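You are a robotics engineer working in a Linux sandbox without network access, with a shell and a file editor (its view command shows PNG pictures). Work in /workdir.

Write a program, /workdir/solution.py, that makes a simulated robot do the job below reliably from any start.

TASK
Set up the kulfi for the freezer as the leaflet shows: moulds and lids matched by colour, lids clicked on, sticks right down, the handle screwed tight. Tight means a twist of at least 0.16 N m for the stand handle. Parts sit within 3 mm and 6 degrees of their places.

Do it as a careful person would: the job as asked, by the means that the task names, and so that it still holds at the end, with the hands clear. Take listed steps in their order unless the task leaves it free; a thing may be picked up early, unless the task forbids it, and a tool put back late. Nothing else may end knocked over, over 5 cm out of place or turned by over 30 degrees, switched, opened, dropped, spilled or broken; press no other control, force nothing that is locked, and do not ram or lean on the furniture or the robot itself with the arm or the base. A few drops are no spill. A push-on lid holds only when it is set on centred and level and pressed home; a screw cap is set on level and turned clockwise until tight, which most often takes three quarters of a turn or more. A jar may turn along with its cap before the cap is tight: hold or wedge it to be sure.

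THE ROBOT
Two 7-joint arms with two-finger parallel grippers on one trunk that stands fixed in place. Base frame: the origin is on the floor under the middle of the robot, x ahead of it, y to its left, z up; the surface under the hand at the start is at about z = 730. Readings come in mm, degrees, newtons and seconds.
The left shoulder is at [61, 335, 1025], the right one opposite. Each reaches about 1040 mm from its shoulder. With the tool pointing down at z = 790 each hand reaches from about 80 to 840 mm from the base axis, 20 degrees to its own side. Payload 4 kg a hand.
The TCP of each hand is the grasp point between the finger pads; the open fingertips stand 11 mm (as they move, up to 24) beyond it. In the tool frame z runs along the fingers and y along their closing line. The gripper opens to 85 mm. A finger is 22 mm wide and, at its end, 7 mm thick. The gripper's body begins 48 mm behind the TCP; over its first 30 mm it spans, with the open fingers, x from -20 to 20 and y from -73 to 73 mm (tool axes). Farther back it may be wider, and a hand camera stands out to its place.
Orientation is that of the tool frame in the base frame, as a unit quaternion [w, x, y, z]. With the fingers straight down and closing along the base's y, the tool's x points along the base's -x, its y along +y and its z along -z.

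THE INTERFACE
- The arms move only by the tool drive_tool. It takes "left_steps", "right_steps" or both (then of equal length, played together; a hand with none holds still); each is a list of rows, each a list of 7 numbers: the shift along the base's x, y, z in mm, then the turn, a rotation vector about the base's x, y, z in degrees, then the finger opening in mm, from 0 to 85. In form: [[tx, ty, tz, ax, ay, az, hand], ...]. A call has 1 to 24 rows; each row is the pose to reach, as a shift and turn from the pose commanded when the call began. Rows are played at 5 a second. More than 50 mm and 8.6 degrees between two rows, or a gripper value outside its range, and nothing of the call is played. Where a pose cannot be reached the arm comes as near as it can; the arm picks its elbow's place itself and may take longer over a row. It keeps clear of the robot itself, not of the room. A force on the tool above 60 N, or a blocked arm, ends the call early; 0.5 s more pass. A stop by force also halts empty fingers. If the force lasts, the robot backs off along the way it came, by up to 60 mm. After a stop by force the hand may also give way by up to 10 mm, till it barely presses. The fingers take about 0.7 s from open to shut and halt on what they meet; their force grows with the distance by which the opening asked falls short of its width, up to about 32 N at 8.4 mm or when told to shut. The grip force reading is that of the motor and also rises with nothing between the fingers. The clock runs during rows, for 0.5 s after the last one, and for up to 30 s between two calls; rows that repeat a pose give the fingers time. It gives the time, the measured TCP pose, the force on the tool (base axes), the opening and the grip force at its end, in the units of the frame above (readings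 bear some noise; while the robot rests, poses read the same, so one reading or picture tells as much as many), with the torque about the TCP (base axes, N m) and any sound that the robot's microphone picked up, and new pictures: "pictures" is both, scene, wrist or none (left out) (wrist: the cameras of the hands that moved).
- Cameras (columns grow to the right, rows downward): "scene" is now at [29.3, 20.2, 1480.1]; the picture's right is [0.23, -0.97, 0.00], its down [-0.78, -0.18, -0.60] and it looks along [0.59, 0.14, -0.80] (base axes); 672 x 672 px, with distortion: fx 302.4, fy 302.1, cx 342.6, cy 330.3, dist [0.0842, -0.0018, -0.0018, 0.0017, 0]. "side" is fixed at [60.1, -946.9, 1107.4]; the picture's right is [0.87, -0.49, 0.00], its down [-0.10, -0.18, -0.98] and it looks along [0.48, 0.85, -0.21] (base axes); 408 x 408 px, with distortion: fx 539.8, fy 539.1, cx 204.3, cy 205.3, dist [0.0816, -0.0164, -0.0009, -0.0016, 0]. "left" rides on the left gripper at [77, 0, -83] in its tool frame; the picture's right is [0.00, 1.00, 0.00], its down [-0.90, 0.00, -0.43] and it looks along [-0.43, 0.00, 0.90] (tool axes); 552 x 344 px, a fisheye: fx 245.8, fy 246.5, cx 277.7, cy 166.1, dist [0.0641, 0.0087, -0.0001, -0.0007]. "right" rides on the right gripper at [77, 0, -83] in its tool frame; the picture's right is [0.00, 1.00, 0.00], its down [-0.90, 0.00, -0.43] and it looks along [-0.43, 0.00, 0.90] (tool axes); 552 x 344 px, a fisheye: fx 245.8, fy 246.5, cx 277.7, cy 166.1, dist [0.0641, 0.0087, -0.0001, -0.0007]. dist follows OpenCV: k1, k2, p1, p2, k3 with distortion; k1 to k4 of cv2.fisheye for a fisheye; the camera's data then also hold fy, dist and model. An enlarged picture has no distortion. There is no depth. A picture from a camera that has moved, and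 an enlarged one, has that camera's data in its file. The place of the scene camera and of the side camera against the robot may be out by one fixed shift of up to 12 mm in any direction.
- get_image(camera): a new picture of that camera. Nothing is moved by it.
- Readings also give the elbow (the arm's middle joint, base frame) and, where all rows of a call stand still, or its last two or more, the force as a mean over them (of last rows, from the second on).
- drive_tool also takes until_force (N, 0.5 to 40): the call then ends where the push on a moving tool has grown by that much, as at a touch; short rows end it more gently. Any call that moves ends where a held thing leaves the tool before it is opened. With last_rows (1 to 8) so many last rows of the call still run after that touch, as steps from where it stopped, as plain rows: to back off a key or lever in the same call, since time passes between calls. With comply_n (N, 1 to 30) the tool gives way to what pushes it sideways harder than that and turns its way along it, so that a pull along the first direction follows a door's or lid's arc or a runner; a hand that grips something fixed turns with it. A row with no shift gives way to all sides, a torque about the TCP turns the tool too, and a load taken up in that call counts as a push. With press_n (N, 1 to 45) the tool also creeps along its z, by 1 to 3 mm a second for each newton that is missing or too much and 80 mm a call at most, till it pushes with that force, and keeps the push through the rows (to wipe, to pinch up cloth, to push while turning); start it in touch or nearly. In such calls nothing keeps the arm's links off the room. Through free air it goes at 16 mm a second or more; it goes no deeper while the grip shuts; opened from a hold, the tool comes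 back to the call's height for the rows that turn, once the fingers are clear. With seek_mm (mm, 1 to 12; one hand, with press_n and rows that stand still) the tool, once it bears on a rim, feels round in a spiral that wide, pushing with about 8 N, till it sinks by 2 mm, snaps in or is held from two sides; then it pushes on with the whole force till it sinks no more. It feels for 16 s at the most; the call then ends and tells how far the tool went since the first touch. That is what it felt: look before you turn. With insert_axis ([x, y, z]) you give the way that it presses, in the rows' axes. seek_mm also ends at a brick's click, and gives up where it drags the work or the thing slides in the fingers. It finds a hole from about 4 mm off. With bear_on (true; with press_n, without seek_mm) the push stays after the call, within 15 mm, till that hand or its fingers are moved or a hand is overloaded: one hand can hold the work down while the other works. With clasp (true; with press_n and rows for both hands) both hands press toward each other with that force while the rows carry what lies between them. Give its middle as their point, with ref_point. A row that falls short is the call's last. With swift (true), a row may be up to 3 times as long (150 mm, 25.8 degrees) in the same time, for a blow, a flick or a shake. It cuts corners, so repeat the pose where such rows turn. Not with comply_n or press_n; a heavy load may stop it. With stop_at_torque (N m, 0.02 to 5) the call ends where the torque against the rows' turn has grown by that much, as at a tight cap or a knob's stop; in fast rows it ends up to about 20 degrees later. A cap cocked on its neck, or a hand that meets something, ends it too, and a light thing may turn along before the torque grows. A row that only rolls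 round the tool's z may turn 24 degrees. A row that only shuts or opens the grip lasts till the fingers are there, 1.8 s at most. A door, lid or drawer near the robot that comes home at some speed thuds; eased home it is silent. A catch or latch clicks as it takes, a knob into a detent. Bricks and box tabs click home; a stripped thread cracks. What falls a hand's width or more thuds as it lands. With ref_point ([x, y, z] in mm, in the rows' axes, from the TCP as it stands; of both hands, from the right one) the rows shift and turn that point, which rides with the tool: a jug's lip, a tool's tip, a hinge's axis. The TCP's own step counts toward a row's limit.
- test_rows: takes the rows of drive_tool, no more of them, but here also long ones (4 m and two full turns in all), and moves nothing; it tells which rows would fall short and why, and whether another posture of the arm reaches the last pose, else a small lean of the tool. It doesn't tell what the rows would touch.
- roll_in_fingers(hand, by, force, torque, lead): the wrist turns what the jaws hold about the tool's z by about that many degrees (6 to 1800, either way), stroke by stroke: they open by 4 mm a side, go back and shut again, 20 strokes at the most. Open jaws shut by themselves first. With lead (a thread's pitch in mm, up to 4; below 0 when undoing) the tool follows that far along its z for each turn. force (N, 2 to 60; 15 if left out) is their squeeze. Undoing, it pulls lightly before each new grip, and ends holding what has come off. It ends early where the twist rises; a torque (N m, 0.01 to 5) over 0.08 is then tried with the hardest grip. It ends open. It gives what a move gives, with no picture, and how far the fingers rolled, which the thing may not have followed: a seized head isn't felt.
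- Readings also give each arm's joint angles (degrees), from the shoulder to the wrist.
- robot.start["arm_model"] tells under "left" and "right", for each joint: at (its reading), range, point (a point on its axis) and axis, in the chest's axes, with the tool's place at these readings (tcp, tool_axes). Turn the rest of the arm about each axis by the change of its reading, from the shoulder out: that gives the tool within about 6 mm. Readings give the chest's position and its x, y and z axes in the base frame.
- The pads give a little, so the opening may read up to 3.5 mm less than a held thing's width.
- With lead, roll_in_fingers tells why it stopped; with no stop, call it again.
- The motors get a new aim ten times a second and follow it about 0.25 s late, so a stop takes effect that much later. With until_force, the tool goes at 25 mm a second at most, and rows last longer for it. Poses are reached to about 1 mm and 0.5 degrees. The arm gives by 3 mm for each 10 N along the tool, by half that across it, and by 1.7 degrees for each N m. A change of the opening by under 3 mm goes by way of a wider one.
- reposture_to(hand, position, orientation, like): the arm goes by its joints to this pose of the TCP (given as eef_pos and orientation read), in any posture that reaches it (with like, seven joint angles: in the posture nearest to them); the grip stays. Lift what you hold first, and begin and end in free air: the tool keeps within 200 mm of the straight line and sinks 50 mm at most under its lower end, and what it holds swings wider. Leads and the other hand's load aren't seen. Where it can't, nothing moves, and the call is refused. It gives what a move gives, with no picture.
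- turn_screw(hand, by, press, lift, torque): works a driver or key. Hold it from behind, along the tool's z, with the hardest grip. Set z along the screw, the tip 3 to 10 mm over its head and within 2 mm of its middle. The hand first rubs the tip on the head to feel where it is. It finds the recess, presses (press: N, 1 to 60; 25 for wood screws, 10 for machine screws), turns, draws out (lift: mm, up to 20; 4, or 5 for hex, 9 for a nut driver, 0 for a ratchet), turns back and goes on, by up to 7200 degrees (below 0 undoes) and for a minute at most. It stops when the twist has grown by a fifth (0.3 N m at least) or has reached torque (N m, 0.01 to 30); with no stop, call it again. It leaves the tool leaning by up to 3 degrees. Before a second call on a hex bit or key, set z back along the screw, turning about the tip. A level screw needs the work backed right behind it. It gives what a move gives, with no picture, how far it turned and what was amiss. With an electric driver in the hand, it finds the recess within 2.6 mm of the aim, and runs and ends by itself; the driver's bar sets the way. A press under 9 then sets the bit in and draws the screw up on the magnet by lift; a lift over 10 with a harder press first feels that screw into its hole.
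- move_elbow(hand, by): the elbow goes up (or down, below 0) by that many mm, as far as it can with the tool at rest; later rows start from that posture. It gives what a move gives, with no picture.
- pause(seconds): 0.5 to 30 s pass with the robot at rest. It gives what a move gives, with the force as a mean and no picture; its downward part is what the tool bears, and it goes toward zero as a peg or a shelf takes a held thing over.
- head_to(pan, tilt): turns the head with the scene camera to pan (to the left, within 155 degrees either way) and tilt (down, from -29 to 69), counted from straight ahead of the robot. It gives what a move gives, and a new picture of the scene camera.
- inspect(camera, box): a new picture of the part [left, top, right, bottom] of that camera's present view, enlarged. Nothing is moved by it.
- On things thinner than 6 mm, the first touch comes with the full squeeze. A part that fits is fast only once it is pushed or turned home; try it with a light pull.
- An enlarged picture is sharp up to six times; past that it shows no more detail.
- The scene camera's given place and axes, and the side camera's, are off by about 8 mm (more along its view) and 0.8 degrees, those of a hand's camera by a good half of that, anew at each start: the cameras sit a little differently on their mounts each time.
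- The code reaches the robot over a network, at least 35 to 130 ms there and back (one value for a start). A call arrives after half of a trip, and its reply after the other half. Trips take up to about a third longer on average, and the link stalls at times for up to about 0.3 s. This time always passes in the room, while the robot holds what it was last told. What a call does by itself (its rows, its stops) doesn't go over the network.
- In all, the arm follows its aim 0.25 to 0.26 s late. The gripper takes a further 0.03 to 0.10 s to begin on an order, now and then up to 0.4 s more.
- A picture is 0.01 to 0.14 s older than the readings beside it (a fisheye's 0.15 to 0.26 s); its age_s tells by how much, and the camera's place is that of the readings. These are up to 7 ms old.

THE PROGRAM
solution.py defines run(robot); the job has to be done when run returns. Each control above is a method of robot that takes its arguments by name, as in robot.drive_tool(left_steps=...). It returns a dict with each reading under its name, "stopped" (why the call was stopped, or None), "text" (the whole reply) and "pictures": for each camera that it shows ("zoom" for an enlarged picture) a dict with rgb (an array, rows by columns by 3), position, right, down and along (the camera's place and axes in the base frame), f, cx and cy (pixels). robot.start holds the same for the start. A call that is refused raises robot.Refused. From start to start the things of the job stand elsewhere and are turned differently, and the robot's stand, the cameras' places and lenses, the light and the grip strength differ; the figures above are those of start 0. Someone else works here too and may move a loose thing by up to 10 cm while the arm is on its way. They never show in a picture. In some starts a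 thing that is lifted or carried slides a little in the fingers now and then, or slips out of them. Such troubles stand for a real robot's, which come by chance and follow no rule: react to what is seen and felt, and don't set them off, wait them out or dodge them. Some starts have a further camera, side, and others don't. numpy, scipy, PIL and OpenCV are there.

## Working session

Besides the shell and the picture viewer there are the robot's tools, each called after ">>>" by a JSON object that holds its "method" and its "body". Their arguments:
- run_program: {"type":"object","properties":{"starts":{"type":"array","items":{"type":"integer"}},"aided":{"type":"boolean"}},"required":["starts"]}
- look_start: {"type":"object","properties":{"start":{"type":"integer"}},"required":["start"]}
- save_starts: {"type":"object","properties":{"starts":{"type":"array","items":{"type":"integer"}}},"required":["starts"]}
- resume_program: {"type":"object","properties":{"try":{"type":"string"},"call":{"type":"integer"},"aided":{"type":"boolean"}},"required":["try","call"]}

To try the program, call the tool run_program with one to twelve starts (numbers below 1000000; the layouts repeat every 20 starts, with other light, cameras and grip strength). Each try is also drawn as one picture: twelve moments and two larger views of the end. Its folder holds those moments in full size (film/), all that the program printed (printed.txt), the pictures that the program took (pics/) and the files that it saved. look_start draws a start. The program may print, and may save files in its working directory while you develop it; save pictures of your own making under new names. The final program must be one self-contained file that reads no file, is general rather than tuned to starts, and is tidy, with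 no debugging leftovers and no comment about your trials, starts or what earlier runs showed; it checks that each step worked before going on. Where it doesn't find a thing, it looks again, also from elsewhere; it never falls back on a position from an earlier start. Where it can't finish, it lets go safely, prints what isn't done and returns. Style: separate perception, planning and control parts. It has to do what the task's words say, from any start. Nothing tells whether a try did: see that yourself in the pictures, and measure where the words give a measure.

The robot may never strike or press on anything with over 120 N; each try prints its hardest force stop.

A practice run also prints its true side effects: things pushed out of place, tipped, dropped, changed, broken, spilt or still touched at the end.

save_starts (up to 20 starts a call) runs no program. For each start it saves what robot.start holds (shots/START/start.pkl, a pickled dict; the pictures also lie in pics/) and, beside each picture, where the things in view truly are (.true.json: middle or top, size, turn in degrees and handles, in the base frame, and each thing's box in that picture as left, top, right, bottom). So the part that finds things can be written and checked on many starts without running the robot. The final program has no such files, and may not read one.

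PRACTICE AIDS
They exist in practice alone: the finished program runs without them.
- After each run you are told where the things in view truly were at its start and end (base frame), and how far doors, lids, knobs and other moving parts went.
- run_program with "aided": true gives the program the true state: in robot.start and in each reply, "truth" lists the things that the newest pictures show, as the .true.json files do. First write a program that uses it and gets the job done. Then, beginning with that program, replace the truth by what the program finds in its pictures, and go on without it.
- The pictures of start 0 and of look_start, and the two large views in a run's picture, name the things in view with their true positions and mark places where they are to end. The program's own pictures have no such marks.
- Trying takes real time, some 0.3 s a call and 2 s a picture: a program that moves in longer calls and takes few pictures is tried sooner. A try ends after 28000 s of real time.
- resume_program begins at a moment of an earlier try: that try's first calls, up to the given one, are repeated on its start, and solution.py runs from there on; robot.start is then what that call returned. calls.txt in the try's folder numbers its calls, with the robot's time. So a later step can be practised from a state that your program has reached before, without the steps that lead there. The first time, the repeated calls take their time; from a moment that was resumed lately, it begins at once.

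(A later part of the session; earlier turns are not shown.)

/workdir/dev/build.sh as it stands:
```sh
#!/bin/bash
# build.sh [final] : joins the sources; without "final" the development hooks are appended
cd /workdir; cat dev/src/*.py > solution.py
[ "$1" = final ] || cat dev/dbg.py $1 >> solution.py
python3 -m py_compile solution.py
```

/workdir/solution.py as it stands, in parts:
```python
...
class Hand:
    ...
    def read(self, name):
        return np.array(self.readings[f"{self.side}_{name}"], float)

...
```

```bash
cd /workdir; cat dev/src/50_job.py
```

```text
# ======================================================================================
# Control: the job
# ======================================================================================

SEARCH_AREA = grid(np.arange(450, 1060, 2.5), np.arange(-450, 870, 2.5))
STATIONS = {"left": [(600, 480, 1110, 0, 28, 0), (630, 330, 1090, 0, 8, 0), (600, 160, 1110, 0, 28, 0)],
            "right": [(630, -250, 1090, 0, 8, 0), (600, -160, 1110, 0, 28, 0), (620, -30, 1080, 0, 8, 0)]}
SIDESTEPS = [(0, 0, 0), (0, 0, 0), (-30, 70, 0), (-30, -70, 0), (-70, 0, -20)]      # to look again
PARKS = {"left": np.array([480, 430, 1060, 0, 0, 0.0]), "right": np.array([480, -430, 1060, 0, 0, 0.0])}
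STOPOVERS = {"left": np.array([610, 130, 1030, 0, 10, 0.0]), "right": np.array([610, -130, 1030, 0, 10, 0.0])}
SETTLE = 3                                      # rows at rest before a picture
PATIENCE = 7                                    # mishaps in a row before the job is given up
PITCH = 1.25                                    # of the handle's thread
HOLD_DOWN = 9.0                                 # the push on the handle while it is turned
TIGHT = 0.32                                    # N m, with a good margin over the 0.16 asked for


class Job:
    def __init__(self, robot):
        readings = dict(robot.start)
        self.failures = (Trouble, robot.Refused)
        self.hands = {side: Hand(robot, side, readings) for side in SIDES}
        self.shoulders = {side: hand.shoulder for side, hand in self.hands.items()}
        self.stand = Stand(TABLE * UP, 0.0)
        self.loose = []
        self.board = self.racks = np.zeros((0, 4))
        self.wall = SEARCH_AREA[..., 1].max()   # its y; it stands to the left
        self.twist = 0.0                        # that the handle has taken, in N m
        self.calibrated = set()
        self.busy_side = SIDES[0]
        self.mishaps = 0                        # since a part was last put in
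        self.blocked = []                       # poses of a hand that did not work since then

    # ---- getting about -----------------------------------------------------------------

    def scenery(self, *but):
        return self.stand.frame() + self.stand.contents() + [part for part in self.loose if part not in but]

    def columns(self, *but):
        stud = (*self.stand.middle[:2], 14, TABLE + STUD_TOP)
        return np.r_[columns_of(self.scenery(*but)), [stud], self.board, self.racks]

    def surroundings(self, *but):
        """The columns, and the wall as a very wide one."""
        return np.r_[self.columns(*but), [(OPEN_X, self.wall + 1e5, 1e5, 2 * TABLE)]]

    def travel(self, hand, goal, floor=None, **options):
        """Goes to a pose, over all that was seen and over the floor: things may have been moved."""
        laden, body = hand.load is not None, hand.body()
        floor = floor or (CARRY if laden else TRANSIT)
        way = plan_way(hand.shoulder, hand.pose, np.array(goal, float), body, self.columns(), floor, laden)
        hand.go(*kept_off(self.wall, way, body), **options)

    def straighten(self, hand, pose):
        """Goes to a pose in free air, and sees that the arm has its usual posture there."""
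        try:
            self.travel(hand, pose)
        except Trouble:
            if not hand.wound_up or hand.pose[2] < TRANSIT + 100:
                raise
        if hand.wound_up:
            hand.unwind(pose)

    def park(self, hand):
        if not hand.parked:
            self.straighten(hand, PARKS[hand.side])
            hand.parked = True

    def take_turn(self, side):
        """Gets the other hand out of the way."""
        for hand in self.hands.values():
            if hand.side != side:
                self.park(hand)
        self.busy_side = side
        return self.hands[side]

    # ---- looking round -----------------------------------------------------------------

    def survey(self):
        """Looks at the whole table with both hands and finds everything anew."""
        views = []
        for side in SIDES:
            hand = self.take_turn(side)
            hand.opening = 85.0
            for station in STATIONS[side]:
                self.travel(hand, shifted(station, SIDESTEPS[self.mishaps % len(SIDESTEPS)]), rest=SETTLE)
                views.append(hand.look())
            if side not in self.calibrated:
                self.calibrate(hand, views)
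        places = SEARCH_AREA[:, SEARCH_AREA[0, :, 1] < self.wall]
        find_stand(views, self.stand, places)
        fit_stand(views, self.stand, windows=(5, 3, 2.5))
        self.board = find_board(views, self.stand, places)
        self.racks = find_racks(views, self.stand, places)
        before, self.loose = self.loose, find_standing(views, self.stand, self.board, self.racks, places)
        if self.mishaps:
            for part in self.loose:
                part.stray = all(other.stray or apart(other.foot, part.foot) > 6 for other in before)
            self.find_missing(views, places)

    def find_missing(self, views, places):
        """Looks for the parts of the step at hand that were not clearly seen to stand."""
        kind = self.stand.wants()[0].kind
        wanted = [part for part in self.stand.wants() if part.kind == kind]
        doubtful = [part for part in self.loose if part.kind == kind and part.stray and part.score < 0.7]
        self.loose = [part for part in self.loose if part not in doubtful]
        missing = Counter(part.name for part in wanted) - Counter(part.name for part in self.loose)
        views = sorted(views, key=lambda view: apart(view.pose, self.stand.middle))
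        for name in missing.elements():
            colour = next(part.colour for part in wanted if part.name == name)
            likely = [replace(seat.moved(rise * UP), colour=colour) for seat in wanted for rise in (0, 10)]
            part = find_fallen(views, likely, places, self.scenery(), self.board)
            if part is None:
                spare = [other for other in doubtful if other.name == name and other not in self.loose]
                self.loose += spare[:1]
            else:
                self.loose.append(replace(part, stray=True))

    def look_round(self, hand, centre, radius):
        """Pictures of a ball from three sides."""
        views, target = [], np.r_[centre[:2], TABLE + SEATS["ring"]]
        for distance, lean, spin in ((290, 5, 70), (250, 10, 0), (290, 5, -70)):
            pose = plan_look(hand.shoulder, hand.camera, target, distance, lean, spin)
            if pose is not None:
                pose[1] -= max(0.0, beyond(self.wall, pose, hand.body()) + 25)
            if pose is not None and clearance(pose, hand.body(), self.columns()) > 15:
                self.travel(hand, pose, rest=SETTLE)
                views.append(hand.look(centre, radius))
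        return views

    def calibrate(self, hand, views):
        """Finds how the hand's camera sits on its mount, from the stand seen in several ways."""
        if not self.calibrated:
            find_stand(views, self.stand, SEARCH_AREA)
        views = [view for view in views if view.camera is hand.camera]
        views += self.look_round(hand, self.stand.middle + SEATS["ring"] * UP, 115)
        if not fit_stand(views, self.stand, calibrate=True, windows=(30, 20, 12, 6, 3, 2.5)):
            hand.camera.error = np.zeros(6)
            raise Trouble(f"the {hand.side} camera does not make out the stand")
        if hand.side == "left":
            self.wall = find_wall(views[0], self.stand, SEARCH_AREA)
        self.calibrated.add(hand.side)

    def refind_stand(self, hand):
        """Looks for the stand from higher up, round where it last was."""
        rings = self.stand.middle + SEATS["ring"] * UP
        lean = int(max(hand.pose[4], 20))
        pose = plan_look(hand.shoulder, hand.camera, rings + 50 * bearing(180), 400, lean, 0)
        self.travel(hand, STATIONS[hand.side][-1] if pose is None else pose, rest=SETTLE)
        view = hand.look(size=300)
        span = np.arange(-220, 221, 2.5)
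        find_stand([view], self.stand, grid(rings[0] + span, rings[1] + span))
        fit_stand([view], self.stand)

    def examine(self, part):
        """Looks closely at a part that has moved. Returns it as it is seen to stand or lie."""
        hand = self.take_turn(min(SIDES, key=lambda side: apart(self.shoulders[side], part.middle)))
        hand.opening = 85.0
        views, others = self.look_round(hand, part.middle, 95), self.scenery(part)
        seen = None
        on_table = part.foot[2] < TABLE + 10 and apart(part.foot, self.stand.middle) > 90
        if views and on_table and part.tilt < 10:
            seen = fit_standing(views, part, others)
        if views and (seen is None or seen.score < 0.65):
            span = np.arange(-80, 81, 2.5)
            places = grid(part.middle[0] + span, part.middle[1] + span)
            seen = find_fallen(views, [part], places, others, self.board)
        if seen is None:
            raise Trouble(f"the {part.name} cannot be made out")
        self.loose.remove(part)
        self.loose.append(replace(seen, stray=True))
        return self.loose[-1]

    # ---- taking a part -----------------------------------------------------------------

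    def pick(self, hand, part, yaw, lean):
        """Takes a standing part by its top."""
        others = self.scenery(part)
        hand.opening = GRIPS[part.kind].wide
        self.travel(hand, hover_pose(part, yaw, lean, 48), rest=SETTLE)
        view = hand.look(part.at(0.85 * part.length), 55)
        seen = fit_standing([view], find_near(view, part, others, hidden_below(part), 14), others)
        if seen.score < 0.5 or not has_its_colour([view], seen):
            raise Trouble(f"the {part.name} is no longer where it was seen")
        self.grasp(hand, seen, yaw, lean)
        self.loose.remove(part)
        if part.kind != "lid":
            hand.go(shifted(hand.aim, (RACK_HEIGHT + 5) * way_out(seen)), step=7)

    def grasp(self, hand, part, yaw, lean):
        pose = grip_pose(part, yaw, lean)
        if hand.follow([hover_pose(part, yaw, lean, 36), pose], step=10, until_force=6):
            self.blocked.append(pose)
            raise Trouble(f"the {hand.side} hand does not get down to the {part.name}")
        hand.close_on(part, GRIPS[part.kind].height, GRIPS[part.kind].width)

    def pinch(self, way):
        """Takes hold of a fallen part. Returns the hand."""
        hand = self.take_turn(way.side)
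        hand.opening = way.opening
        self.blocked.append(way.pose)           # in case that it fails
        self.travel(hand, backed(way.pose, 50))
        hand.go(backed(way.pose, 8), step=10, until_force=5)
        if hand.follow([backed(way.pose, -3 if way.part.kind == "stick" else 0)], step=1.5, until_force=3):
            hand.drive([shifted(hand.pose, 0.5 * UP)] * 2)
        hand.close_on(way.part, way.height, 2 * way.part.radius_at(way.height))
        return hand

    def hand_over(self, giver, taker, lean):
        """Passes a part on, so that the other hand has it by its top."""
        offer, yaw = plan_meeting(giver.side, giver.load, lean)
        self.travel(giver, offer, rest=SETTLE)
        part, grip = giver.held, GRIPS[giver.load.kind]
        taker.opening = grip.wide
        self.travel(taker, hover_pose(part, yaw, lean, 130))
        taker.go(hover_pose(part, yaw, lean, 55), step=25, rest=SETTLE)
        view = taker.look(part.at(0.7 * part.length), 65)
        axes = tool_axes(giver.pose)
        seen = find_held(view, part, giver.pose[:3] + 15 * axes[:, 2], axes, ())
        self.grasp(taker, seen if seen.score > 0.5 else part, yaw, lean)
        taker.source = None
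        giver.set_fingers(giver.gap + 14)
        giver.back_off(90)
        self.take_turn(taker.side)
        self.straighten(taker, STOPOVERS[taker.side])

    def put_back(self, hand):
        """Sets the load down where it was taken from or, at a further try, in the open."""
        home, pose = hand.source or plan_set_down(hand.shoulder, self.stand, hand.load, hand.body(),
                                                  self.surroundings(), self.blocked)
        hand.source = None
        over = home.foot + (RACK_HEIGHT + 6) * UP
        self.travel(hand, placing_pose(hand.shoulder, pose, hand.load, over, home.axis))
        hand.lower(home.foot[2])
        if home.kind != "lid" and home.tilt < 10 and hand.held.foot[2] > home.foot[2] + 20:
            hand.press(6, seek_mm=5)
            hand.lower(home.foot[2])
        if hand.held.foot[2] > home.foot[2] + 20:
            self.blocked.append(pose)
            raise Trouble(f"the {home.name} cannot be set down there")
        hand.let_go()

    # ---- putting it in -----------------------------------------------------------------

    def measure_load(self, hand, view):
        """Measures how the load sits in the fingers. Returns how far its foot was off."""
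        before, height = hand.held, GRIPS[hand.load.kind].height
        if before.kind == "stick":
            slid = before.moved(-find_slide(view, before) * before.axis)
            held = find_tip(hand.look(slid.foot, 48), slid, slid.at(height))
        else:
            held = find_held(view, before, before.at(height), tool_axes(hand.pose), self.scenery())
        if held.score > (0.3 if before.kind == "stick" else 0.5):
            hand.held = held
        return float(np.linalg.norm(hand.held.foot - before.foot))

    def measure_seat(self, hand, view, slot):
        """The load as it would be when seated, or None if its place does not show."""
        kind = hand.load.kind
        if kind in ("mould", "handle"):
            return self.stand.seat(kind, slot) if fit_stand([view], self.stand, [hand.held]) else None
        fit_stand([view], self.stand, [hand.held])
        seat = self.stand.seat(kind, slot)
        if kind == "stick":
            view = hand.look((hand.held.foot + seat.at(GRIPS[kind].entry)) / 2, 48)
        mark = find_seated(view, self.stand, STEPS[STEPS.index(kind) - 1], slot, [*self.loose, hand.held])
        return replace(seat, foot=np.r_[mark.foot[:2], seat.foot[2]]) if mark.score > 0.6 else None

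    def sight(self, hand, slot, pose):
        """Stops short of the seat to measure both it and the load. Returns the load as seated."""
        kind, grip = hand.load.kind, GRIPS[hand.load.kind]
        for _ in range(5):
            seat = self.stand.seat(kind, slot)
            post = placing_pose(hand.shoulder, pose, hand.load,
                                seat.at(grip.entry + 22) - grip.standoff * bearing(pose[3]))
            post[2] = max(post[2], clear_height(post, hand.body(), self.columns(), TRANSIT - 15))
            self.travel(hand, post, rest=SETTLE)
            view = hand.look(size=330)
            off = self.measure_load(hand, view)
            seat = self.measure_seat(hand, view, slot)
            if seat is None:
                self.refind_stand(hand)
            elif off < 4:
                return seat
        raise Trouble(f"the place for the {hand.load.name} cannot be made out")

    def insert(self, hand, seat, pose, feel):
        """Lowers the load into its seat. Returns whether it got right down."""
        grip = GRIPS[seat.kind]
        entry = seat.at(grip.entry + 4)
        hand.heard_snap = False
        above = placing_pose(hand.shoulder, pose, hand.load, entry)
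        self.travel(hand, shifted(above, 18 * UP), floor=TABLE + RACK_HEIGHT, step=25)
        if not hand.follow([above], step=5, until_force=4):
            hand.trim(entry, 1.2 if seat.kind == "mould" else 0.7)

        def proud():
            return hand.held.foot[2] - seat.foot[2]

        touched = hand.lower(seat.foot[2])
        if seat.kind == "lid":
            if touched and not hand.heard_snap:
                hand.press(15, **({"seek_mm": 3} if feel else {}))
            if touched and not hand.heard_snap and proud() < 7:
                hand.press(21)
            return hand.heard_snap
        allowed = 8 if seat.kind == "handle" else 4
        if feel and allowed < proud() < grip.entry + 3:
            hand.press(9, seek_mm=4)
            touched = hand.lower(seat.foot[2])
        if seat.kind == "stick" and touched and allowed <= proud() < 22:
            hand.press(9)                       # so deep in, only the mould's bottom can stop it
            return True
        return touched and -3.5 < proud() < allowed

    def put_in(self, hand, slot, pose):
        kind = hand.load.kind
        for attempt in range(4):
            seat = self.sight(hand, slot, pose)
            if self.insert(hand, seat, pose, feel=attempt > 1):
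                break
        else:
            self.blocked.append(pose)
            raise Trouble(f"the {seat.name} does not go into its place")
        if kind == "handle":
            self.screw(hand)
        hand.let_go()
        if kind == "mould" and not self.stands_upright(hand, slot):
            self.blocked.append(pose)
            raise Trouble(f"the {seat.name} stands askew")
        self.tick_off(kind, slot)

    def tick_off(self, kind, slot):
        self.stand.fill(kind, slot)
        self.mishaps, self.blocked = 0, []

    def stands_upright(self, hand, slot):
        """Whether a mould's foot is in its cup. On the cup's rim, it leans against the ring."""
        view = hand.look(size=330)
        fit_stand([view], self.stand, [self.stand.seat("mould", slot)])
        mark = find_seated(view, self.stand, "mould", slot, self.loose)
        return mark.score > 0.5 and apart(mark.foot, self.stand.seat("mould", slot).foot) < 4.3

    # ---- the handle --------------------------------------------------------------------

    def screw(self, hand):
        """Turns the handle, which is held on the stud, clockwise in strokes till it is tight.

        The hand presses down while it turns, which keeps the stand from turning along.
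        """
        grip, handle = GRIPS["handle"], self.stand.seat("handle", None)
        lean = hand.pose[4]
        level = grip_pose(hand.held, 0, lean)[2]
        ahead, stroke = heading(hand.shoulder, handle.foot), screw_stroke(hand.shoulder, handle, lean)
        first, last = ahead + stroke / 2, ahead - stroke / 2
        turned = 0.0
        while turned < 2700:
            start = hand.pose[3]
            stopped = hand.press(HOLD_DOWN, self.round_knob(hand, last, 8), stop_at_torque=0.22)
            turned += start - hand.pose[3]
            if stopped and self.tighten(hand, last - 25):
                return
            if hand.pose[3] < last + 15:
                hand.set_fingers(grip.loose)
                goal = at_height(grip_pose(handle, first, lean), level - turned / 360 * PITCH)
                yaws = np.linspace(hand.pose[3], first, 14)[1:]
                hand.drive([at_height(grip_pose(handle, yaw, lean), goal[2]) for yaw in yaws] + [goal],
                           swift=True)
                hand.set_fingers(0)
                hand.held = handle.moved((hand.pose - grip_pose(handle, first, lean))[:3] * UP)
        raise Trouble("the handle does not come tight")

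    def round_knob(self, hand, yaw, step):
        """Poses that take the hand round the handle's axis to this yaw."""
        start, axis = hand.aim, hand.held.at(GRIPS["handle"].height)
        count = min(24, int(np.ceil(abs(yaw - start[3]) / step)))
        return [np.r_[axis + turn_by(turn * UP) @ (start[:3] - axis), start[3] + turn, start[4:]]
                for turn in np.linspace(0, yaw - start[3], count + 1)[1:]]

    def tighten(self, hand, limit):
        """Turns on in small steps. Returns whether the twist got to TIGHT."""
        for _ in range(12):
            if hand.pose[3] < limit:
                break
            hand.press(HOLD_DOWN, self.round_knob(hand, hand.aim[3] - 2.5, 3) * 4)
            self.twist = hand.read("wrist_torque")[2]
            if self.twist > TIGHT:
                return True
        return False

    # ---- the whole ---------------------------------------------------------------------

    def transfer(self, parts):
        """Puts one of these standing parts in. Returns whether there was a way."""
        plan = plan_transfer(self.shoulders, self.stand, parts, self.surroundings, self.busy_side,
                             self.blocked)
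        if plan is None:
            return False
        hand = self.take_turn(plan.side)
        self.pick(hand, plan.part, plan.yaw, plan.lean)
        self.put_in(hand, plan.slot, plan.put)
        return True

    def rescue(self, part):
        """Puts a fallen part in, with both hands. Returns whether there was a way."""
        plan = plan_rescue(self.shoulders, self.stand, part, self.surroundings(part), self.blocked)
        if plan is None:
            return False
        way, put = plan
        giver, taker = self.pinch(way), self.hands[put.side]
        self.loose.remove(part)
        giver.go(shifted(giver.aim, 30 * UP), step=7)
        self.hand_over(giver, taker, put.lean)
        self.put_in(taker, put.slot, put.put)
        return True

    def drag_clear(self, part):
        """Draws a fallen part into the open and lays it down. Returns whether there was a way."""
        plan = plan_drag(self.shoulders, part, self.surroundings(part), self.blocked)
        if plan is None:
            return False
        way, shift = plan
        hand = self.pinch(way)
        hand.follow([shifted(hand.aim, 3 * UP), shifted(hand.aim, 3 * UP + shift)], step=5, until_force=8)
        hand.lower(hand.held.foot[2] - hand.held.lowest + TABLE)
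        hand.set_fingers(way.opening)
        return True

    def put_next_in(self):
        """Does one part of the first step that is not done. Parts that have moved come first."""
        kind = self.stand.wants()[0].kind
        parts = [part for part in self.loose if part.kind == kind]
        standing, wedged = [part for part in parts if not part.stray], []
        for part in map(self.examine, [part for part in parts if part.stray]):
            if kind == "mould" and self.stand.slot_under(part) is not None:
                self.loose.remove(part)
                return self.tick_off(kind, self.stand.slot_under(part))
            if (part.tilt < FALLEN and self.transfer([part])) or self.rescue(part):
                return
            wedged.append(part)
        if standing and self.transfer(standing):
            return
        if any(map(self.drag_clear, wedged)):
            raise Trouble(f"a {kind} lay in too tight a place and was drawn out of it")
        raise Trouble(f"no {kind} can be got at" if parts else f"no {kind} is in sight")

    def clear_hands(self):
        """Sets down what is held and parks both hands, an empty one first."""
        for hand in sorted(self.hands.values(), key=lambda hand: hand.load is not None):
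            if hand.load is not None:
                self.put_back(hand)
            elif not hand.parked:
                if hand.opening == 0:
                    hand.set_fingers(min(85.0, hand.gap + 12))
                hand.back_off(40)
            self.park(hand)

    def do_all(self):
        while self.stand.wants() and self.mishaps < PATIENCE:
            try:
                if self.mishaps:
                    self.clear_hands()
                self.survey()
                while self.stand.wants():
                    self.put_next_in()
            except self.failures as trouble:
                print(f"Mishap: {trouble}")
                self.mishaps += 1
        for _ in range(3):
            try:
                self.clear_hands()
            except self.failures as trouble:
                print(f"Mishap: {trouble}")
        missing = Counter(part.name for part in self.stand.wants())
        if missing:
            print("Not done:", ", ".join(f"{count} x {name}" for name, count in missing.items()))
        else:
            print(f"Done. The handle is tightened to {self.twist:.2f} N m.")


def run(robot):
    Job(robot).do_all()
```

```bash
cd /workdir; dev/build.sh; tail -5 solution.py; cat dev/lg.sh
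```

```text
_run2 = run
def run(robot): _run2(_Spy(robot))
_fs = find_seated
def find_seated(view, stand, kind, slot, others):
    r = _fs(view, stand, kind, slot, others); _log("   SEATED", view.n, kind, slot, np.round((r.foot - stand.seat(kind, slot).foot), 1), "s%.2f" % r.score); return r
#!/bin/bash
# lg.sh run from to : compact log
sed -n "${2:-1},${3:-9999}p" /workdir/runs/$1*/log.txt | sed "s/ elb \[[^]]*\]//; s/stopped in row \([0-9]*\) ([a-z]* hand): the force on the tool changed.*/TOUCH \1/; s/{'until_force': \([0-9.]*\)}/uf\1/; s/, 'insert_axis': \[0, 0, -1\]//; s/  */ /g; s/; the commanded.*//" | cut -c1-${W:-230}
```

>>> {"method": "run_program", "body": {"starts": [45,48,49,50,51,52], "aided": true}}

```text
start 45: the program ran to its end; ended at 831 s after 370 calls; force stops 0; side effects: none; picture: runs/038_start45/film.png
truly, at the start (base frame, mm): kulfi stand middle [697.0, 81.0, 764.0], turned -94.0 degrees; green kulfi mould middle [739.0, 378.0, 774.0], turned -12.0 degrees; kulfi stick middle [543.0, -39.0, 798.0], turned -89.0 degrees; orange kulfi mould middle [555.0, 220.0, 779.0], turned -85.0 degrees; kulfi stick middle [544.0, -75.0, 798.0], turned -89.0 degrees; pink kulfi mould middle [600.0, 461.0, 774.0], turned 126.0 degrees; kulfi stick middle [544.0, -111.0, 798.0], turned -89.0 degrees; green kulfi mould middle [549.0, 298.0, 779.0], turned -85.0 degrees; kulfi stick middle [545.0, -147.0, 798.0], turned -89.0 degrees; orange kulfi mould middle [645.0, 227.0, 779.0], turned -85.0 degrees; kulfi stick middle [545.0, -183.0, 798.0], turned -89.0 degrees; pink kulfi mould middle [737.0, 498.0, 774.0], turned 51.0 degrees; kulfi stick middle [546.0, -219.0, 798.0], turned -89.0 degrees; green mould lid middle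 [668.0, -226.0, 739.0], turned -59.0 degrees; orange mould lid middle [650.0, -142.0, 739.0], turned -173.0 degrees; pink mould lid middle [763.0, -65.0, 739.0], turned 175.0 degrees
truly, at the end (base frame, mm): kulfi stand middle [698.0, 82.0, 764.0], turned -95.0 degrees; green kulfi mould middle [703.0, 146.0, 779.0], turned -34.0 degrees; kulfi stick middle [642.0, 55.0, 822.0], turned -58.0 degrees; orange kulfi mould middle [646.0, 117.0, 779.0], turned -95.0 degrees; kulfi stick middle [646.0, 116.0, 822.0], turned -70.0 degrees; pink kulfi mould middle [642.0, 55.0, 779.0], turned 53.0 degrees; kulfi stick middle [703.0, 145.0, 822.0], turned -54.0 degrees; green kulfi mould middle [694.0, 20.0, 779.0], turned -107.0 degrees; kulfi stick middle [694.0, 20.0, 822.0], turned -62.0 degrees; orange kulfi mould middle [750.0, 46.0, 779.0], turned -80.0 degrees; kulfi stick middle [755.0, 110.0, 822.0], turned -54.0 degrees; pink kulfi mould middle [755.0, 110.0, 779.0], turned 23.0 degrees; kulfi stick middle [750.0, 46.0, 822.0], turned -53.0 degrees; green mould lid middle [694.0, 20.0, 823.0], turned -46.0 degrees; orange mould lid middle [646.0, 117.0, 823.0], turned -174.0 degrees; pink mould lid middle [755.0, 110.0, 823.0], turned 179.0 degrees
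Mishap: the green mould slipped out of the left hand
Done. The handle is tightened to 0.50 N m.

start 48: the program ran to its end; ended at 735 s after 327 calls; force stops 0; side effects: none; picture: runs/038_start48/film.png
truly, at the start (base frame, mm): kulfi stand middle [722.0, 255.0, 764.0], turned 93.0 degrees; green kulfi mould middle [755.0, 464.0, 774.0], turned 172.0 degrees; kulfi stick middle [538.0, 77.0, 798.0], turned -84.0 degrees; orange kulfi mould middle [560.0, 390.0, 779.0], turned -90.0 degrees; kulfi stick middle [542.0, 41.0, 798.0], turned -84.0 degrees; pink kulfi mould middle [583.0, 627.0, 774.0], turned 158.0 degrees; kulfi stick middle [546.0, 6.0, 798.0], turned -84.0 degrees; green kulfi mould middle [560.0, 468.0, 779.0], turned -90.0 degrees; kulfi stick middle [550.0, -30.0, 798.0], turned -84.0 degrees; orange kulfi mould middle [650.0, 390.0, 779.0], turned -90.0 degrees; kulfi stick middle [554.0, -66.0, 798.0], turned -84.0 degrees; pink kulfi mould middle [669.0, 583.0, 774.0], turned -22.0 degrees; kulfi stick middle [558.0, -102.0, 798.0], turned -84.0 degrees; green mould lid middle [675.0, -98.0, 739.0], turned -133.0 degrees; orange mould lid middle [647.0, 11.0, 739.0], turned -170.0 degrees; pink mould lid middle [743.0, 77.0, 739.0], turned 113.0 degrees
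truly, at the end (base frame, mm): kulfi stand middle [723.0, 255.0, 764.0], turned 93.0 degrees; green kulfi mould middle [727.0, 192.0, 779.0], turned 150.0 degrees; kulfi stick middle [780.0, 226.0, 822.0], turned -63.0 degrees; orange kulfi mould middle [668.0, 284.0, 779.0], turned -101.0 degrees; kulfi stick middle [670.0, 220.0, 822.0], turned -44.0 degrees; pink kulfi mould middle [670.0, 220.0, 779.0], turned 77.0 degrees; kulfi stick middle [775.0, 290.0, 822.0], turned -53.0 degrees; green kulfi mould middle [720.0, 318.0, 779.0], turned -107.0 degrees; kulfi stick middle [728.0, 192.0, 822.0], turned -21.0 degrees; orange kulfi mould middle [780.0, 226.0, 779.0], turned -47.0 degrees; kulfi stick middle [667.0, 283.0, 822.0], turned -41.0 degrees; pink kulfi mould middle [775.0, 289.0, 779.0], turned -49.0 degrees; kulfi stick middle [719.0, 318.0, 822.0], turned -34.0 degrees; green mould lid middle [720.0, 318.0, 823.0], turned -100.0 degrees; orange mould lid middle [780.0, 226.0, 823.0], turned 168.0 degrees; pink mould lid middle [775.0, 289.0, 823.0], turned 130.0 degrees
Done. The handle is tightened to 0.43 N m.

start 49: the program ran to its end; ended at 747 s after 343 calls; force stops 0; side effects: none; picture: runs/038_start49/film.png
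truly, at the start (base frame, mm): kulfi stand middle [690.0, 240.0, 764.0], turned -90.0 degrees; green kulfi mould middle [650.0, 468.0, 779.0], turned -90.0 degrees; kulfi stick middle [585.0, 71.0, 798.0], turned -93.0 degrees; orange kulfi mould middle [554.0, 285.0, 774.0], turned 29.0 degrees; kulfi stick middle [583.0, 35.0, 798.0], turned -93.0 degrees; pink kulfi mould middle [625.0, 623.0, 774.0], turned -9.0 degrees; kulfi stick middle [581.0, -1.0, 798.0], turned -93.0 degrees; green kulfi mould middle [560.0, 468.0, 779.0], turned -90.0 degrees; kulfi stick middle [580.0, -37.0, 798.0], turned -93.0 degrees; orange kulfi mould middle [650.0, 390.0, 779.0], turned -90.0 degrees; kulfi stick middle [578.0, -73.0, 798.0], turned -93.0 degrees; pink kulfi mould middle [741.0, 427.0, 774.0], turned -114.0 degrees; kulfi stick middle [576.0, -109.0, 798.0], turned -93.0 degrees; green mould lid middle [654.0, -93.0, 739.0], turned -109.0 degrees; orange mould lid middle [670.0, 12.0, 739.0], turned -66.0 degrees; pink mould lid middle [757.0, 78.0, 739.0], turned 16.0 degrees
truly, at the end (base frame, mm): kulfi stand middle [692.0, 239.0, 764.0], turned -91.0 degrees; green kulfi mould middle [690.0, 177.0, 779.0], turned -119.0 degrees; kulfi stick middle [639.0, 271.0, 822.0], turned -45.0 degrees; orange kulfi mould middle [746.0, 207.0, 779.0], turned 23.0 degrees; kulfi stick middle [747.0, 270.0, 822.0], turned -71.0 degrees; pink kulfi mould middle [637.0, 209.0, 779.0], turned -91.0 degrees; kulfi stick middle [637.0, 210.0, 822.0], turned -44.0 degrees; green kulfi mould middle [693.0, 302.0, 779.0], turned -109.0 degrees; kulfi stick middle [690.0, 177.0, 822.0], turned -53.0 degrees; orange kulfi mould middle [639.0, 271.0, 779.0], turned -103.0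 degrees; kulfi stick middle [693.0, 302.0, 822.0], turned -40.0 degrees; pink kulfi mould middle [747.0, 270.0, 779.0], turned -168.0 degrees; kulfi stick middle [745.0, 207.0, 822.0], turned -64.0 degrees; green mould lid middle [690.0, 177.0, 823.0], turned 156.0 degrees; orange mould lid middle [639.0, 271.0, 823.0], turned -24.0 degrees; pink mould lid middle [747.0, 270.0, 823.0], turned 48.0 degrees
Done. The handle is tightened to 0.35 N m.

start 50: the program ran to its end; ended at 893 s after 407 calls; force stops 0; side effects: none; picture: runs/038_start50/film.png
truly, at the start (base frame, mm): kulfi stand middle [719.0, 148.0, 764.0], turned -97.0 degrees; green kulfi mould middle [681.0, 415.0, 774.0], turned 65.0 degrees; kulfi stick middle [558.0, -32.0, 798.0], turned -81.0 degrees; orange kulfi mould middle [511.0, 298.0, 774.0], turned 91.0 degrees; kulfi stick middle [563.0, -68.0, 798.0], turned -81.0 degrees; pink kulfi mould middle [554.0, 531.0, 774.0], turned 74.0 degrees; kulfi stick middle [569.0, -104.0, 798.0], turned -81.0 degrees; green kulfi mould middle [513.0, 394.0, 774.0], turned 71.0 degrees; kulfi stick middle [574.0, -139.0, 798.0], turned -81.0 degrees; orange kulfi mould middle [728.0, 325.0, 774.0], turned -86.0 degrees; kulfi stick middle [580.0, -175.0, 798.0], turned -81.0 degrees; pink kulfi mould middle [759.0, 509.0, 774.0], turned 0.0 degrees; kulfi stick middle [585.0, -210.0, 798.0], turned -81.0 degrees; green mould lid middle [682.0, -234.0, 739.0], turned 48.0 degrees; orange mould lid middle [666.0, -116.0, 739.0], turned -158.0 degrees; pink mould lid middle [747.0, -9.0, 739.0], turned -130.0 degrees
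truly, at the end (base frame, mm): kulfi stand middle [721.0, 147.0, 764.0], turned -98.0 degrees; green kulfi mould middle [729.0, 209.0, 779.0], turned 39.0 degrees; kulfi stick middle [669.0, 186.0, 822.0], turned -38.0 degrees; orange kulfi mould middle [772.0, 109.0, 779.0], turned 80.0 degrees; kulfi stick middle [663.0, 124.0, 822.0], turned -52.0 degrees; pink kulfi mould middle [662.0, 124.0, 779.0], turned -11.0 degrees; kulfi stick middle [711.0, 84.0, 822.0], turned -53.0 degrees; green kulfi mould middle [712.0, 85.0, 779.0], turned 42.0 degrees; kulfi stick middle [729.0, 210.0, 822.0], turned -28.0 degrees; orange kulfi mould middle [670.0, 186.0, 779.0], turned -98.0 degrees; kulfi stick middle [779.0, 172.0, 822.0], turned -40.0 degrees; pink kulfi mould middle [780.0, 172.0, 779.0], turned -28.0 degrees; kulfi stick middle [772.0, 109.0, 822.0], turned -54.0 degrees; green mould lid middle [729.0, 209.0, 823.0], turned 110.0 degrees; orange mould lid middle [772.0, 109.0, 823.0], turned -160.0 degrees; pink mould lid middle [662.0, 124.0, 823.0], turned -109.0 degrees
Mishap: the green mould slipped out of the left hand
Mishap: the green lid is no longer where it was seen
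Done. The handle is tightened to 0.37 N m.

start 51: the program ran to its end; ended at 737 s after 337 calls; force stops 0; side effects: none; picture: runs/038_start51/film.png
truly, at the start (base frame, mm): kulfi stand middle [715.0, 136.0, 764.0], turned -99.0 degrees; green kulfi mould middle [761.0, 325.0, 774.0], turned -143.0 degrees; kulfi stick middle [551.0, -15.0, 798.0], turned -84.0 degrees; orange kulfi mould middle [529.0, 289.0, 779.0], turned -92.0 degrees; kulfi stick middle [554.0, -51.0, 798.0], turned -84.0 degrees; pink kulfi mould middle [534.0, 445.0, 779.0], turned -92.0 degrees; kulfi stick middle [558.0, -87.0, 798.0], turned -84.0 degrees; green kulfi mould middle [531.0, 367.0, 779.0], turned -92.0 degrees; kulfi stick middle [562.0, -123.0, 798.0], turned -84.0 degrees; orange kulfi mould middle [619.0, 286.0, 779.0], turned -92.0 degrees; kulfi stick middle [566.0, -158.0, 798.0], turned -84.0 degrees; pink kulfi mould middle [710.0, 419.0, 774.0], turned 122.0 degrees; kulfi stick middle [570.0, -194.0, 798.0], turned -84.0 degrees; green mould lid middle [679.0, -185.0, 739.0], turned -100.0 degrees; orange mould lid middle [659.0, -89.0, 739.0], turned 174.0 degrees; pink mould lid middle [774.0, -18.0, 739.0], turned 167.0 degrees
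truly, at the end (base frame, mm): kulfi stand middle [717.0, 136.0, 764.0], turned -100.0 degrees; green kulfi mould middle [727.0, 198.0, 779.0], turned -154.0 degrees; kulfi stick middle [727.0, 198.0, 822.0], turned -60.0 degrees; orange kulfi mould middle [669.0, 176.0, 779.0], turned -31.0 degrees; kulfi stick middle [657.0, 115.0, 822.0], turned -57.0 degrees; pink kulfi mould middle [777.0, 157.0, 779.0], turned -159.0 degrees; kulfi stick middle [668.0, 176.0, 822.0], turned -49.0 degrees; green kulfi mould middle [706.0, 74.0, 779.0], turned -148.0 degrees; kulfi stick middle [705.0, 74.0, 822.0], turned -55.0 degrees; orange kulfi mould middle [765.0, 96.0, 779.0], turned -106.0 degrees; kulfi stick middle [776.0, 157.0, 822.0], turned -44.0 degrees; pink kulfi mould middle [657.0, 114.0, 779.0], turned 93.0 degrees; kulfi stick middle [764.0, 96.0, 822.0], turned -58.0 degrees; green mould lid middle [727.0, 198.0, 823.0], turned -62.0 degrees; orange mould lid middle [669.0, 176.0, 823.0], turned -155.0 degrees; pink mould lid middle [657.0, 114.0, 823.0], turned 122.0 degrees
Done. The handle is tightened to 0.44 N m.

start 52: the program ran to its end; ended at 801 s after 351 calls; force stops 0; side effects: none; picture: runs/038_start52/film.png
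truly, at the start (base frame, mm): kulfi stand middle [690.0, 140.0, 764.0], turned -90.0 degrees; green kulfi mould middle [720.0, 399.0, 774.0], turned 142.0 degrees; kulfi stick middle [556.0, -6.0, 798.0], turned -90.0 degrees; orange kulfi mould middle [560.0, 290.0, 779.0], turned -90.0 degrees; kulfi stick middle [556.0, -42.0, 798.0], turned -90.0 degrees; pink kulfi mould middle [555.0, 485.0, 774.0], turned 64.0 degrees; kulfi stick middle [556.0, -78.0, 798.0], turned -90.0 degrees; green kulfi mould middle [522.0, 373.0, 774.0], turned -26.0 degrees; kulfi stick middle [556.0, -114.0, 798.0], turned -90.0 degrees; orange kulfi mould middle [752.0, 274.0, 774.0], turned 67.0 degrees; kulfi stick middle [556.0, -150.0, 798.0], turned -90.0 degrees; pink kulfi mould middle [715.0, 468.0, 774.0], turned 3.0 degrees; kulfi stick middle [556.0, -186.0, 798.0], turned -90.0 degrees; green mould lid middle [703.0, -183.0, 739.0], turned 168.0 degrees; orange mould lid middle [643.0, -91.0, 739.0], turned -168.0 degrees; pink mould lid middle [726.0, -22.0, 739.0], turned 168.0 degrees
truly, at the end (base frame, mm): kulfi stand middle [692.0, 139.0, 764.0], turned -90.0 degrees; green kulfi mould middle [692.0, 76.0, 779.0], turned 94.0 degrees; kulfi stick middle [692.0, 76.0, 822.0], turned -77.0 degrees; orange kulfi mould middle [637.0, 172.0, 779.0], turned -102.0 degrees; kulfi stick middle [636.0, 172.0, 822.0], turned -38.0 degrees; pink kulfi mould middle [746.0, 171.0, 779.0], turned 3.0 degrees; kulfi stick middle [692.0, 203.0, 822.0], turned -52.0 degrees; green kulfi mould middle [692.0, 203.0, 779.0], turned -43.0 degrees; kulfi stick middle [637.0, 108.0, 822.0], turned -61.0 degrees; orange kulfi mould middle [746.0, 109.0, 779.0], turned 54.0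 degrees; kulfi stick middle [746.0, 171.0, 822.0], turned -50.0 degrees; pink kulfi mould middle [637.0, 108.0, 779.0], turned -50.0 degrees; kulfi stick middle [746.0, 108.0, 822.0], turned -61.0 degrees; green mould lid middle [692.0, 76.0, 823.0], turned 177.0 degrees; orange mould lid middle [746.0, 109.0, 823.0], turned -140.0 degrees; pink mould lid middle [637.0, 108.0, 823.0], turned 164.0 degrees
Mishap: the green lid is no longer where it was seen
Done. The handle is tightened to 0.46 N m.
```

```bash
cd /workdir; ls runs | tail -8; diff -r dev/src dev/src_037 && echo same; cat runs/038_start50/printed.txt
```

```text
037_start41
037_start45
038_start45
038_start48
038_start49
038_start50
038_start51
038_start52
same
Mishap: the green mould slipped out of the left hand
Mishap: the green lid is no longer where it was seen
Done. The handle is tightened to 0.37 N m.
```

View /workdir/runs/038_start50/film.png

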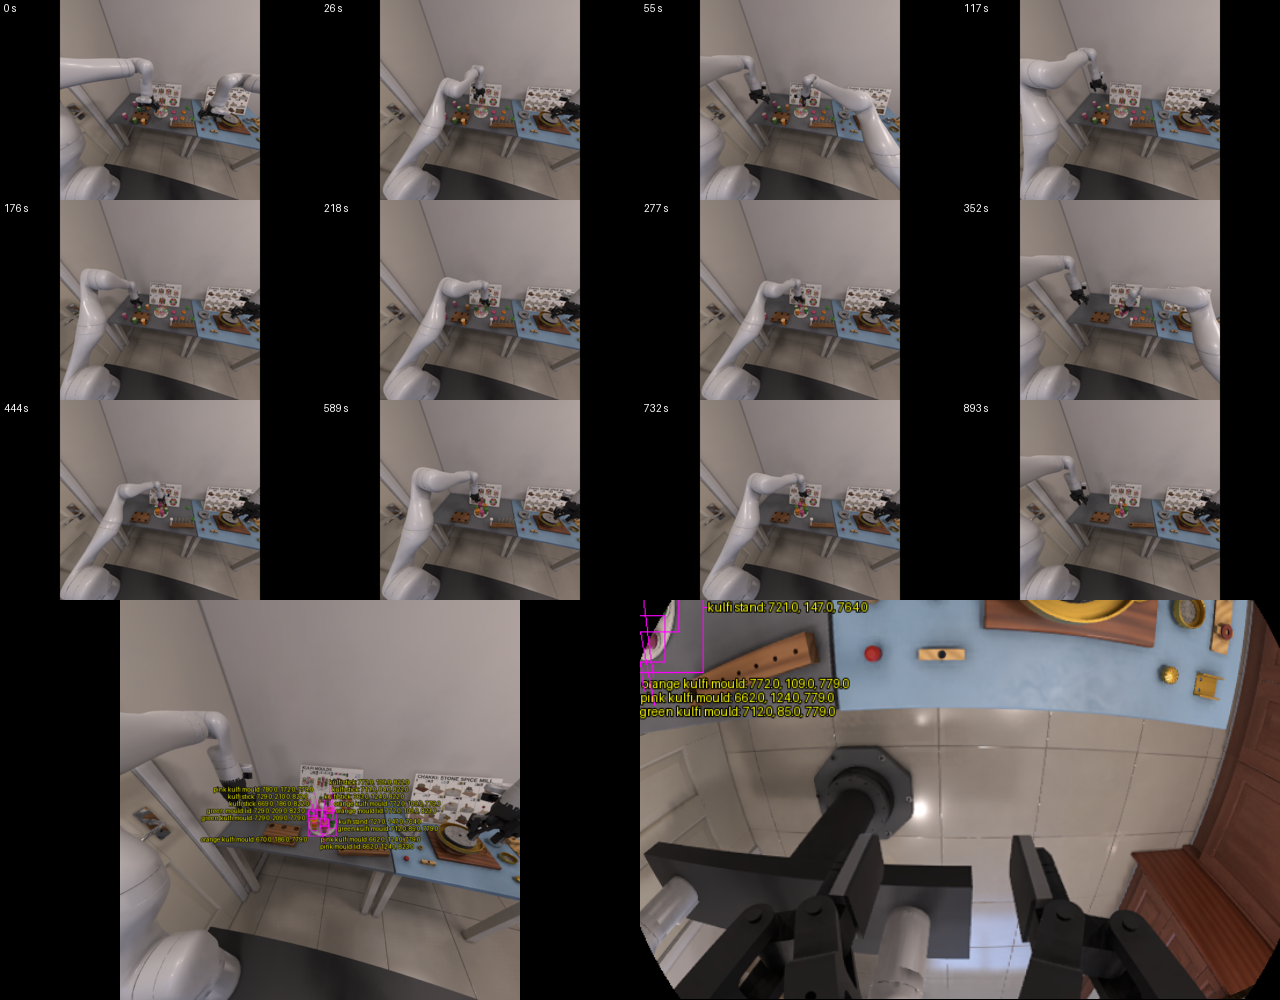

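```bash
cd /workdir; dev/build.sh final; wc -l solution.py; awk 'length>110' solution.py | wc -l; grep -n -i -E "truth|open\(|pickle|imwrite|\.save|debug|TODO|start [0-9]|earlier|trial|time\.sleep" solution.py; echo ---; grep -n "print(" solution.py; echo ---; python3 - <<'E'
import ast,re,collections
src=open('solution.py').read(); t=ast.parse(src)
names=set()
for n in ast.walk(t):
    if isinstance(n,(ast.FunctionDef,ast.ClassDef)): names.add(n.name)
for n in t.body:
    if isinstance(n,ast.Assign):
        for x in ast.walk(n.targets[0]):
            if isinstance(x,ast.Name): names.add(x.id)
    if isinstance(n,(ast.Import,ast.ImportFrom)):
        for a in n.names: names.add(a.asname or a.name)
print("used once:",[n for n in names if len(re.findall(r'\b'+n+r'\b',src))<2])
E
md5sum solution.py; cp solution.py dev/final_039.py
```

```text
1975 solution.py
0
---
1960:                print(f"Mishap: {trouble}")
1966:                print(f"Mishap: {trouble}")
1969:            print("Not done:", ", ".join(f"{count} x {name}" for name, count in missing.items()))
1971:            print(f"Done. The handle is tightened to {self.twist:.2f} N m.")
---
used once: ['run']
199ff355fe25aa98090c5b76dcdf3064  solution.py
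```

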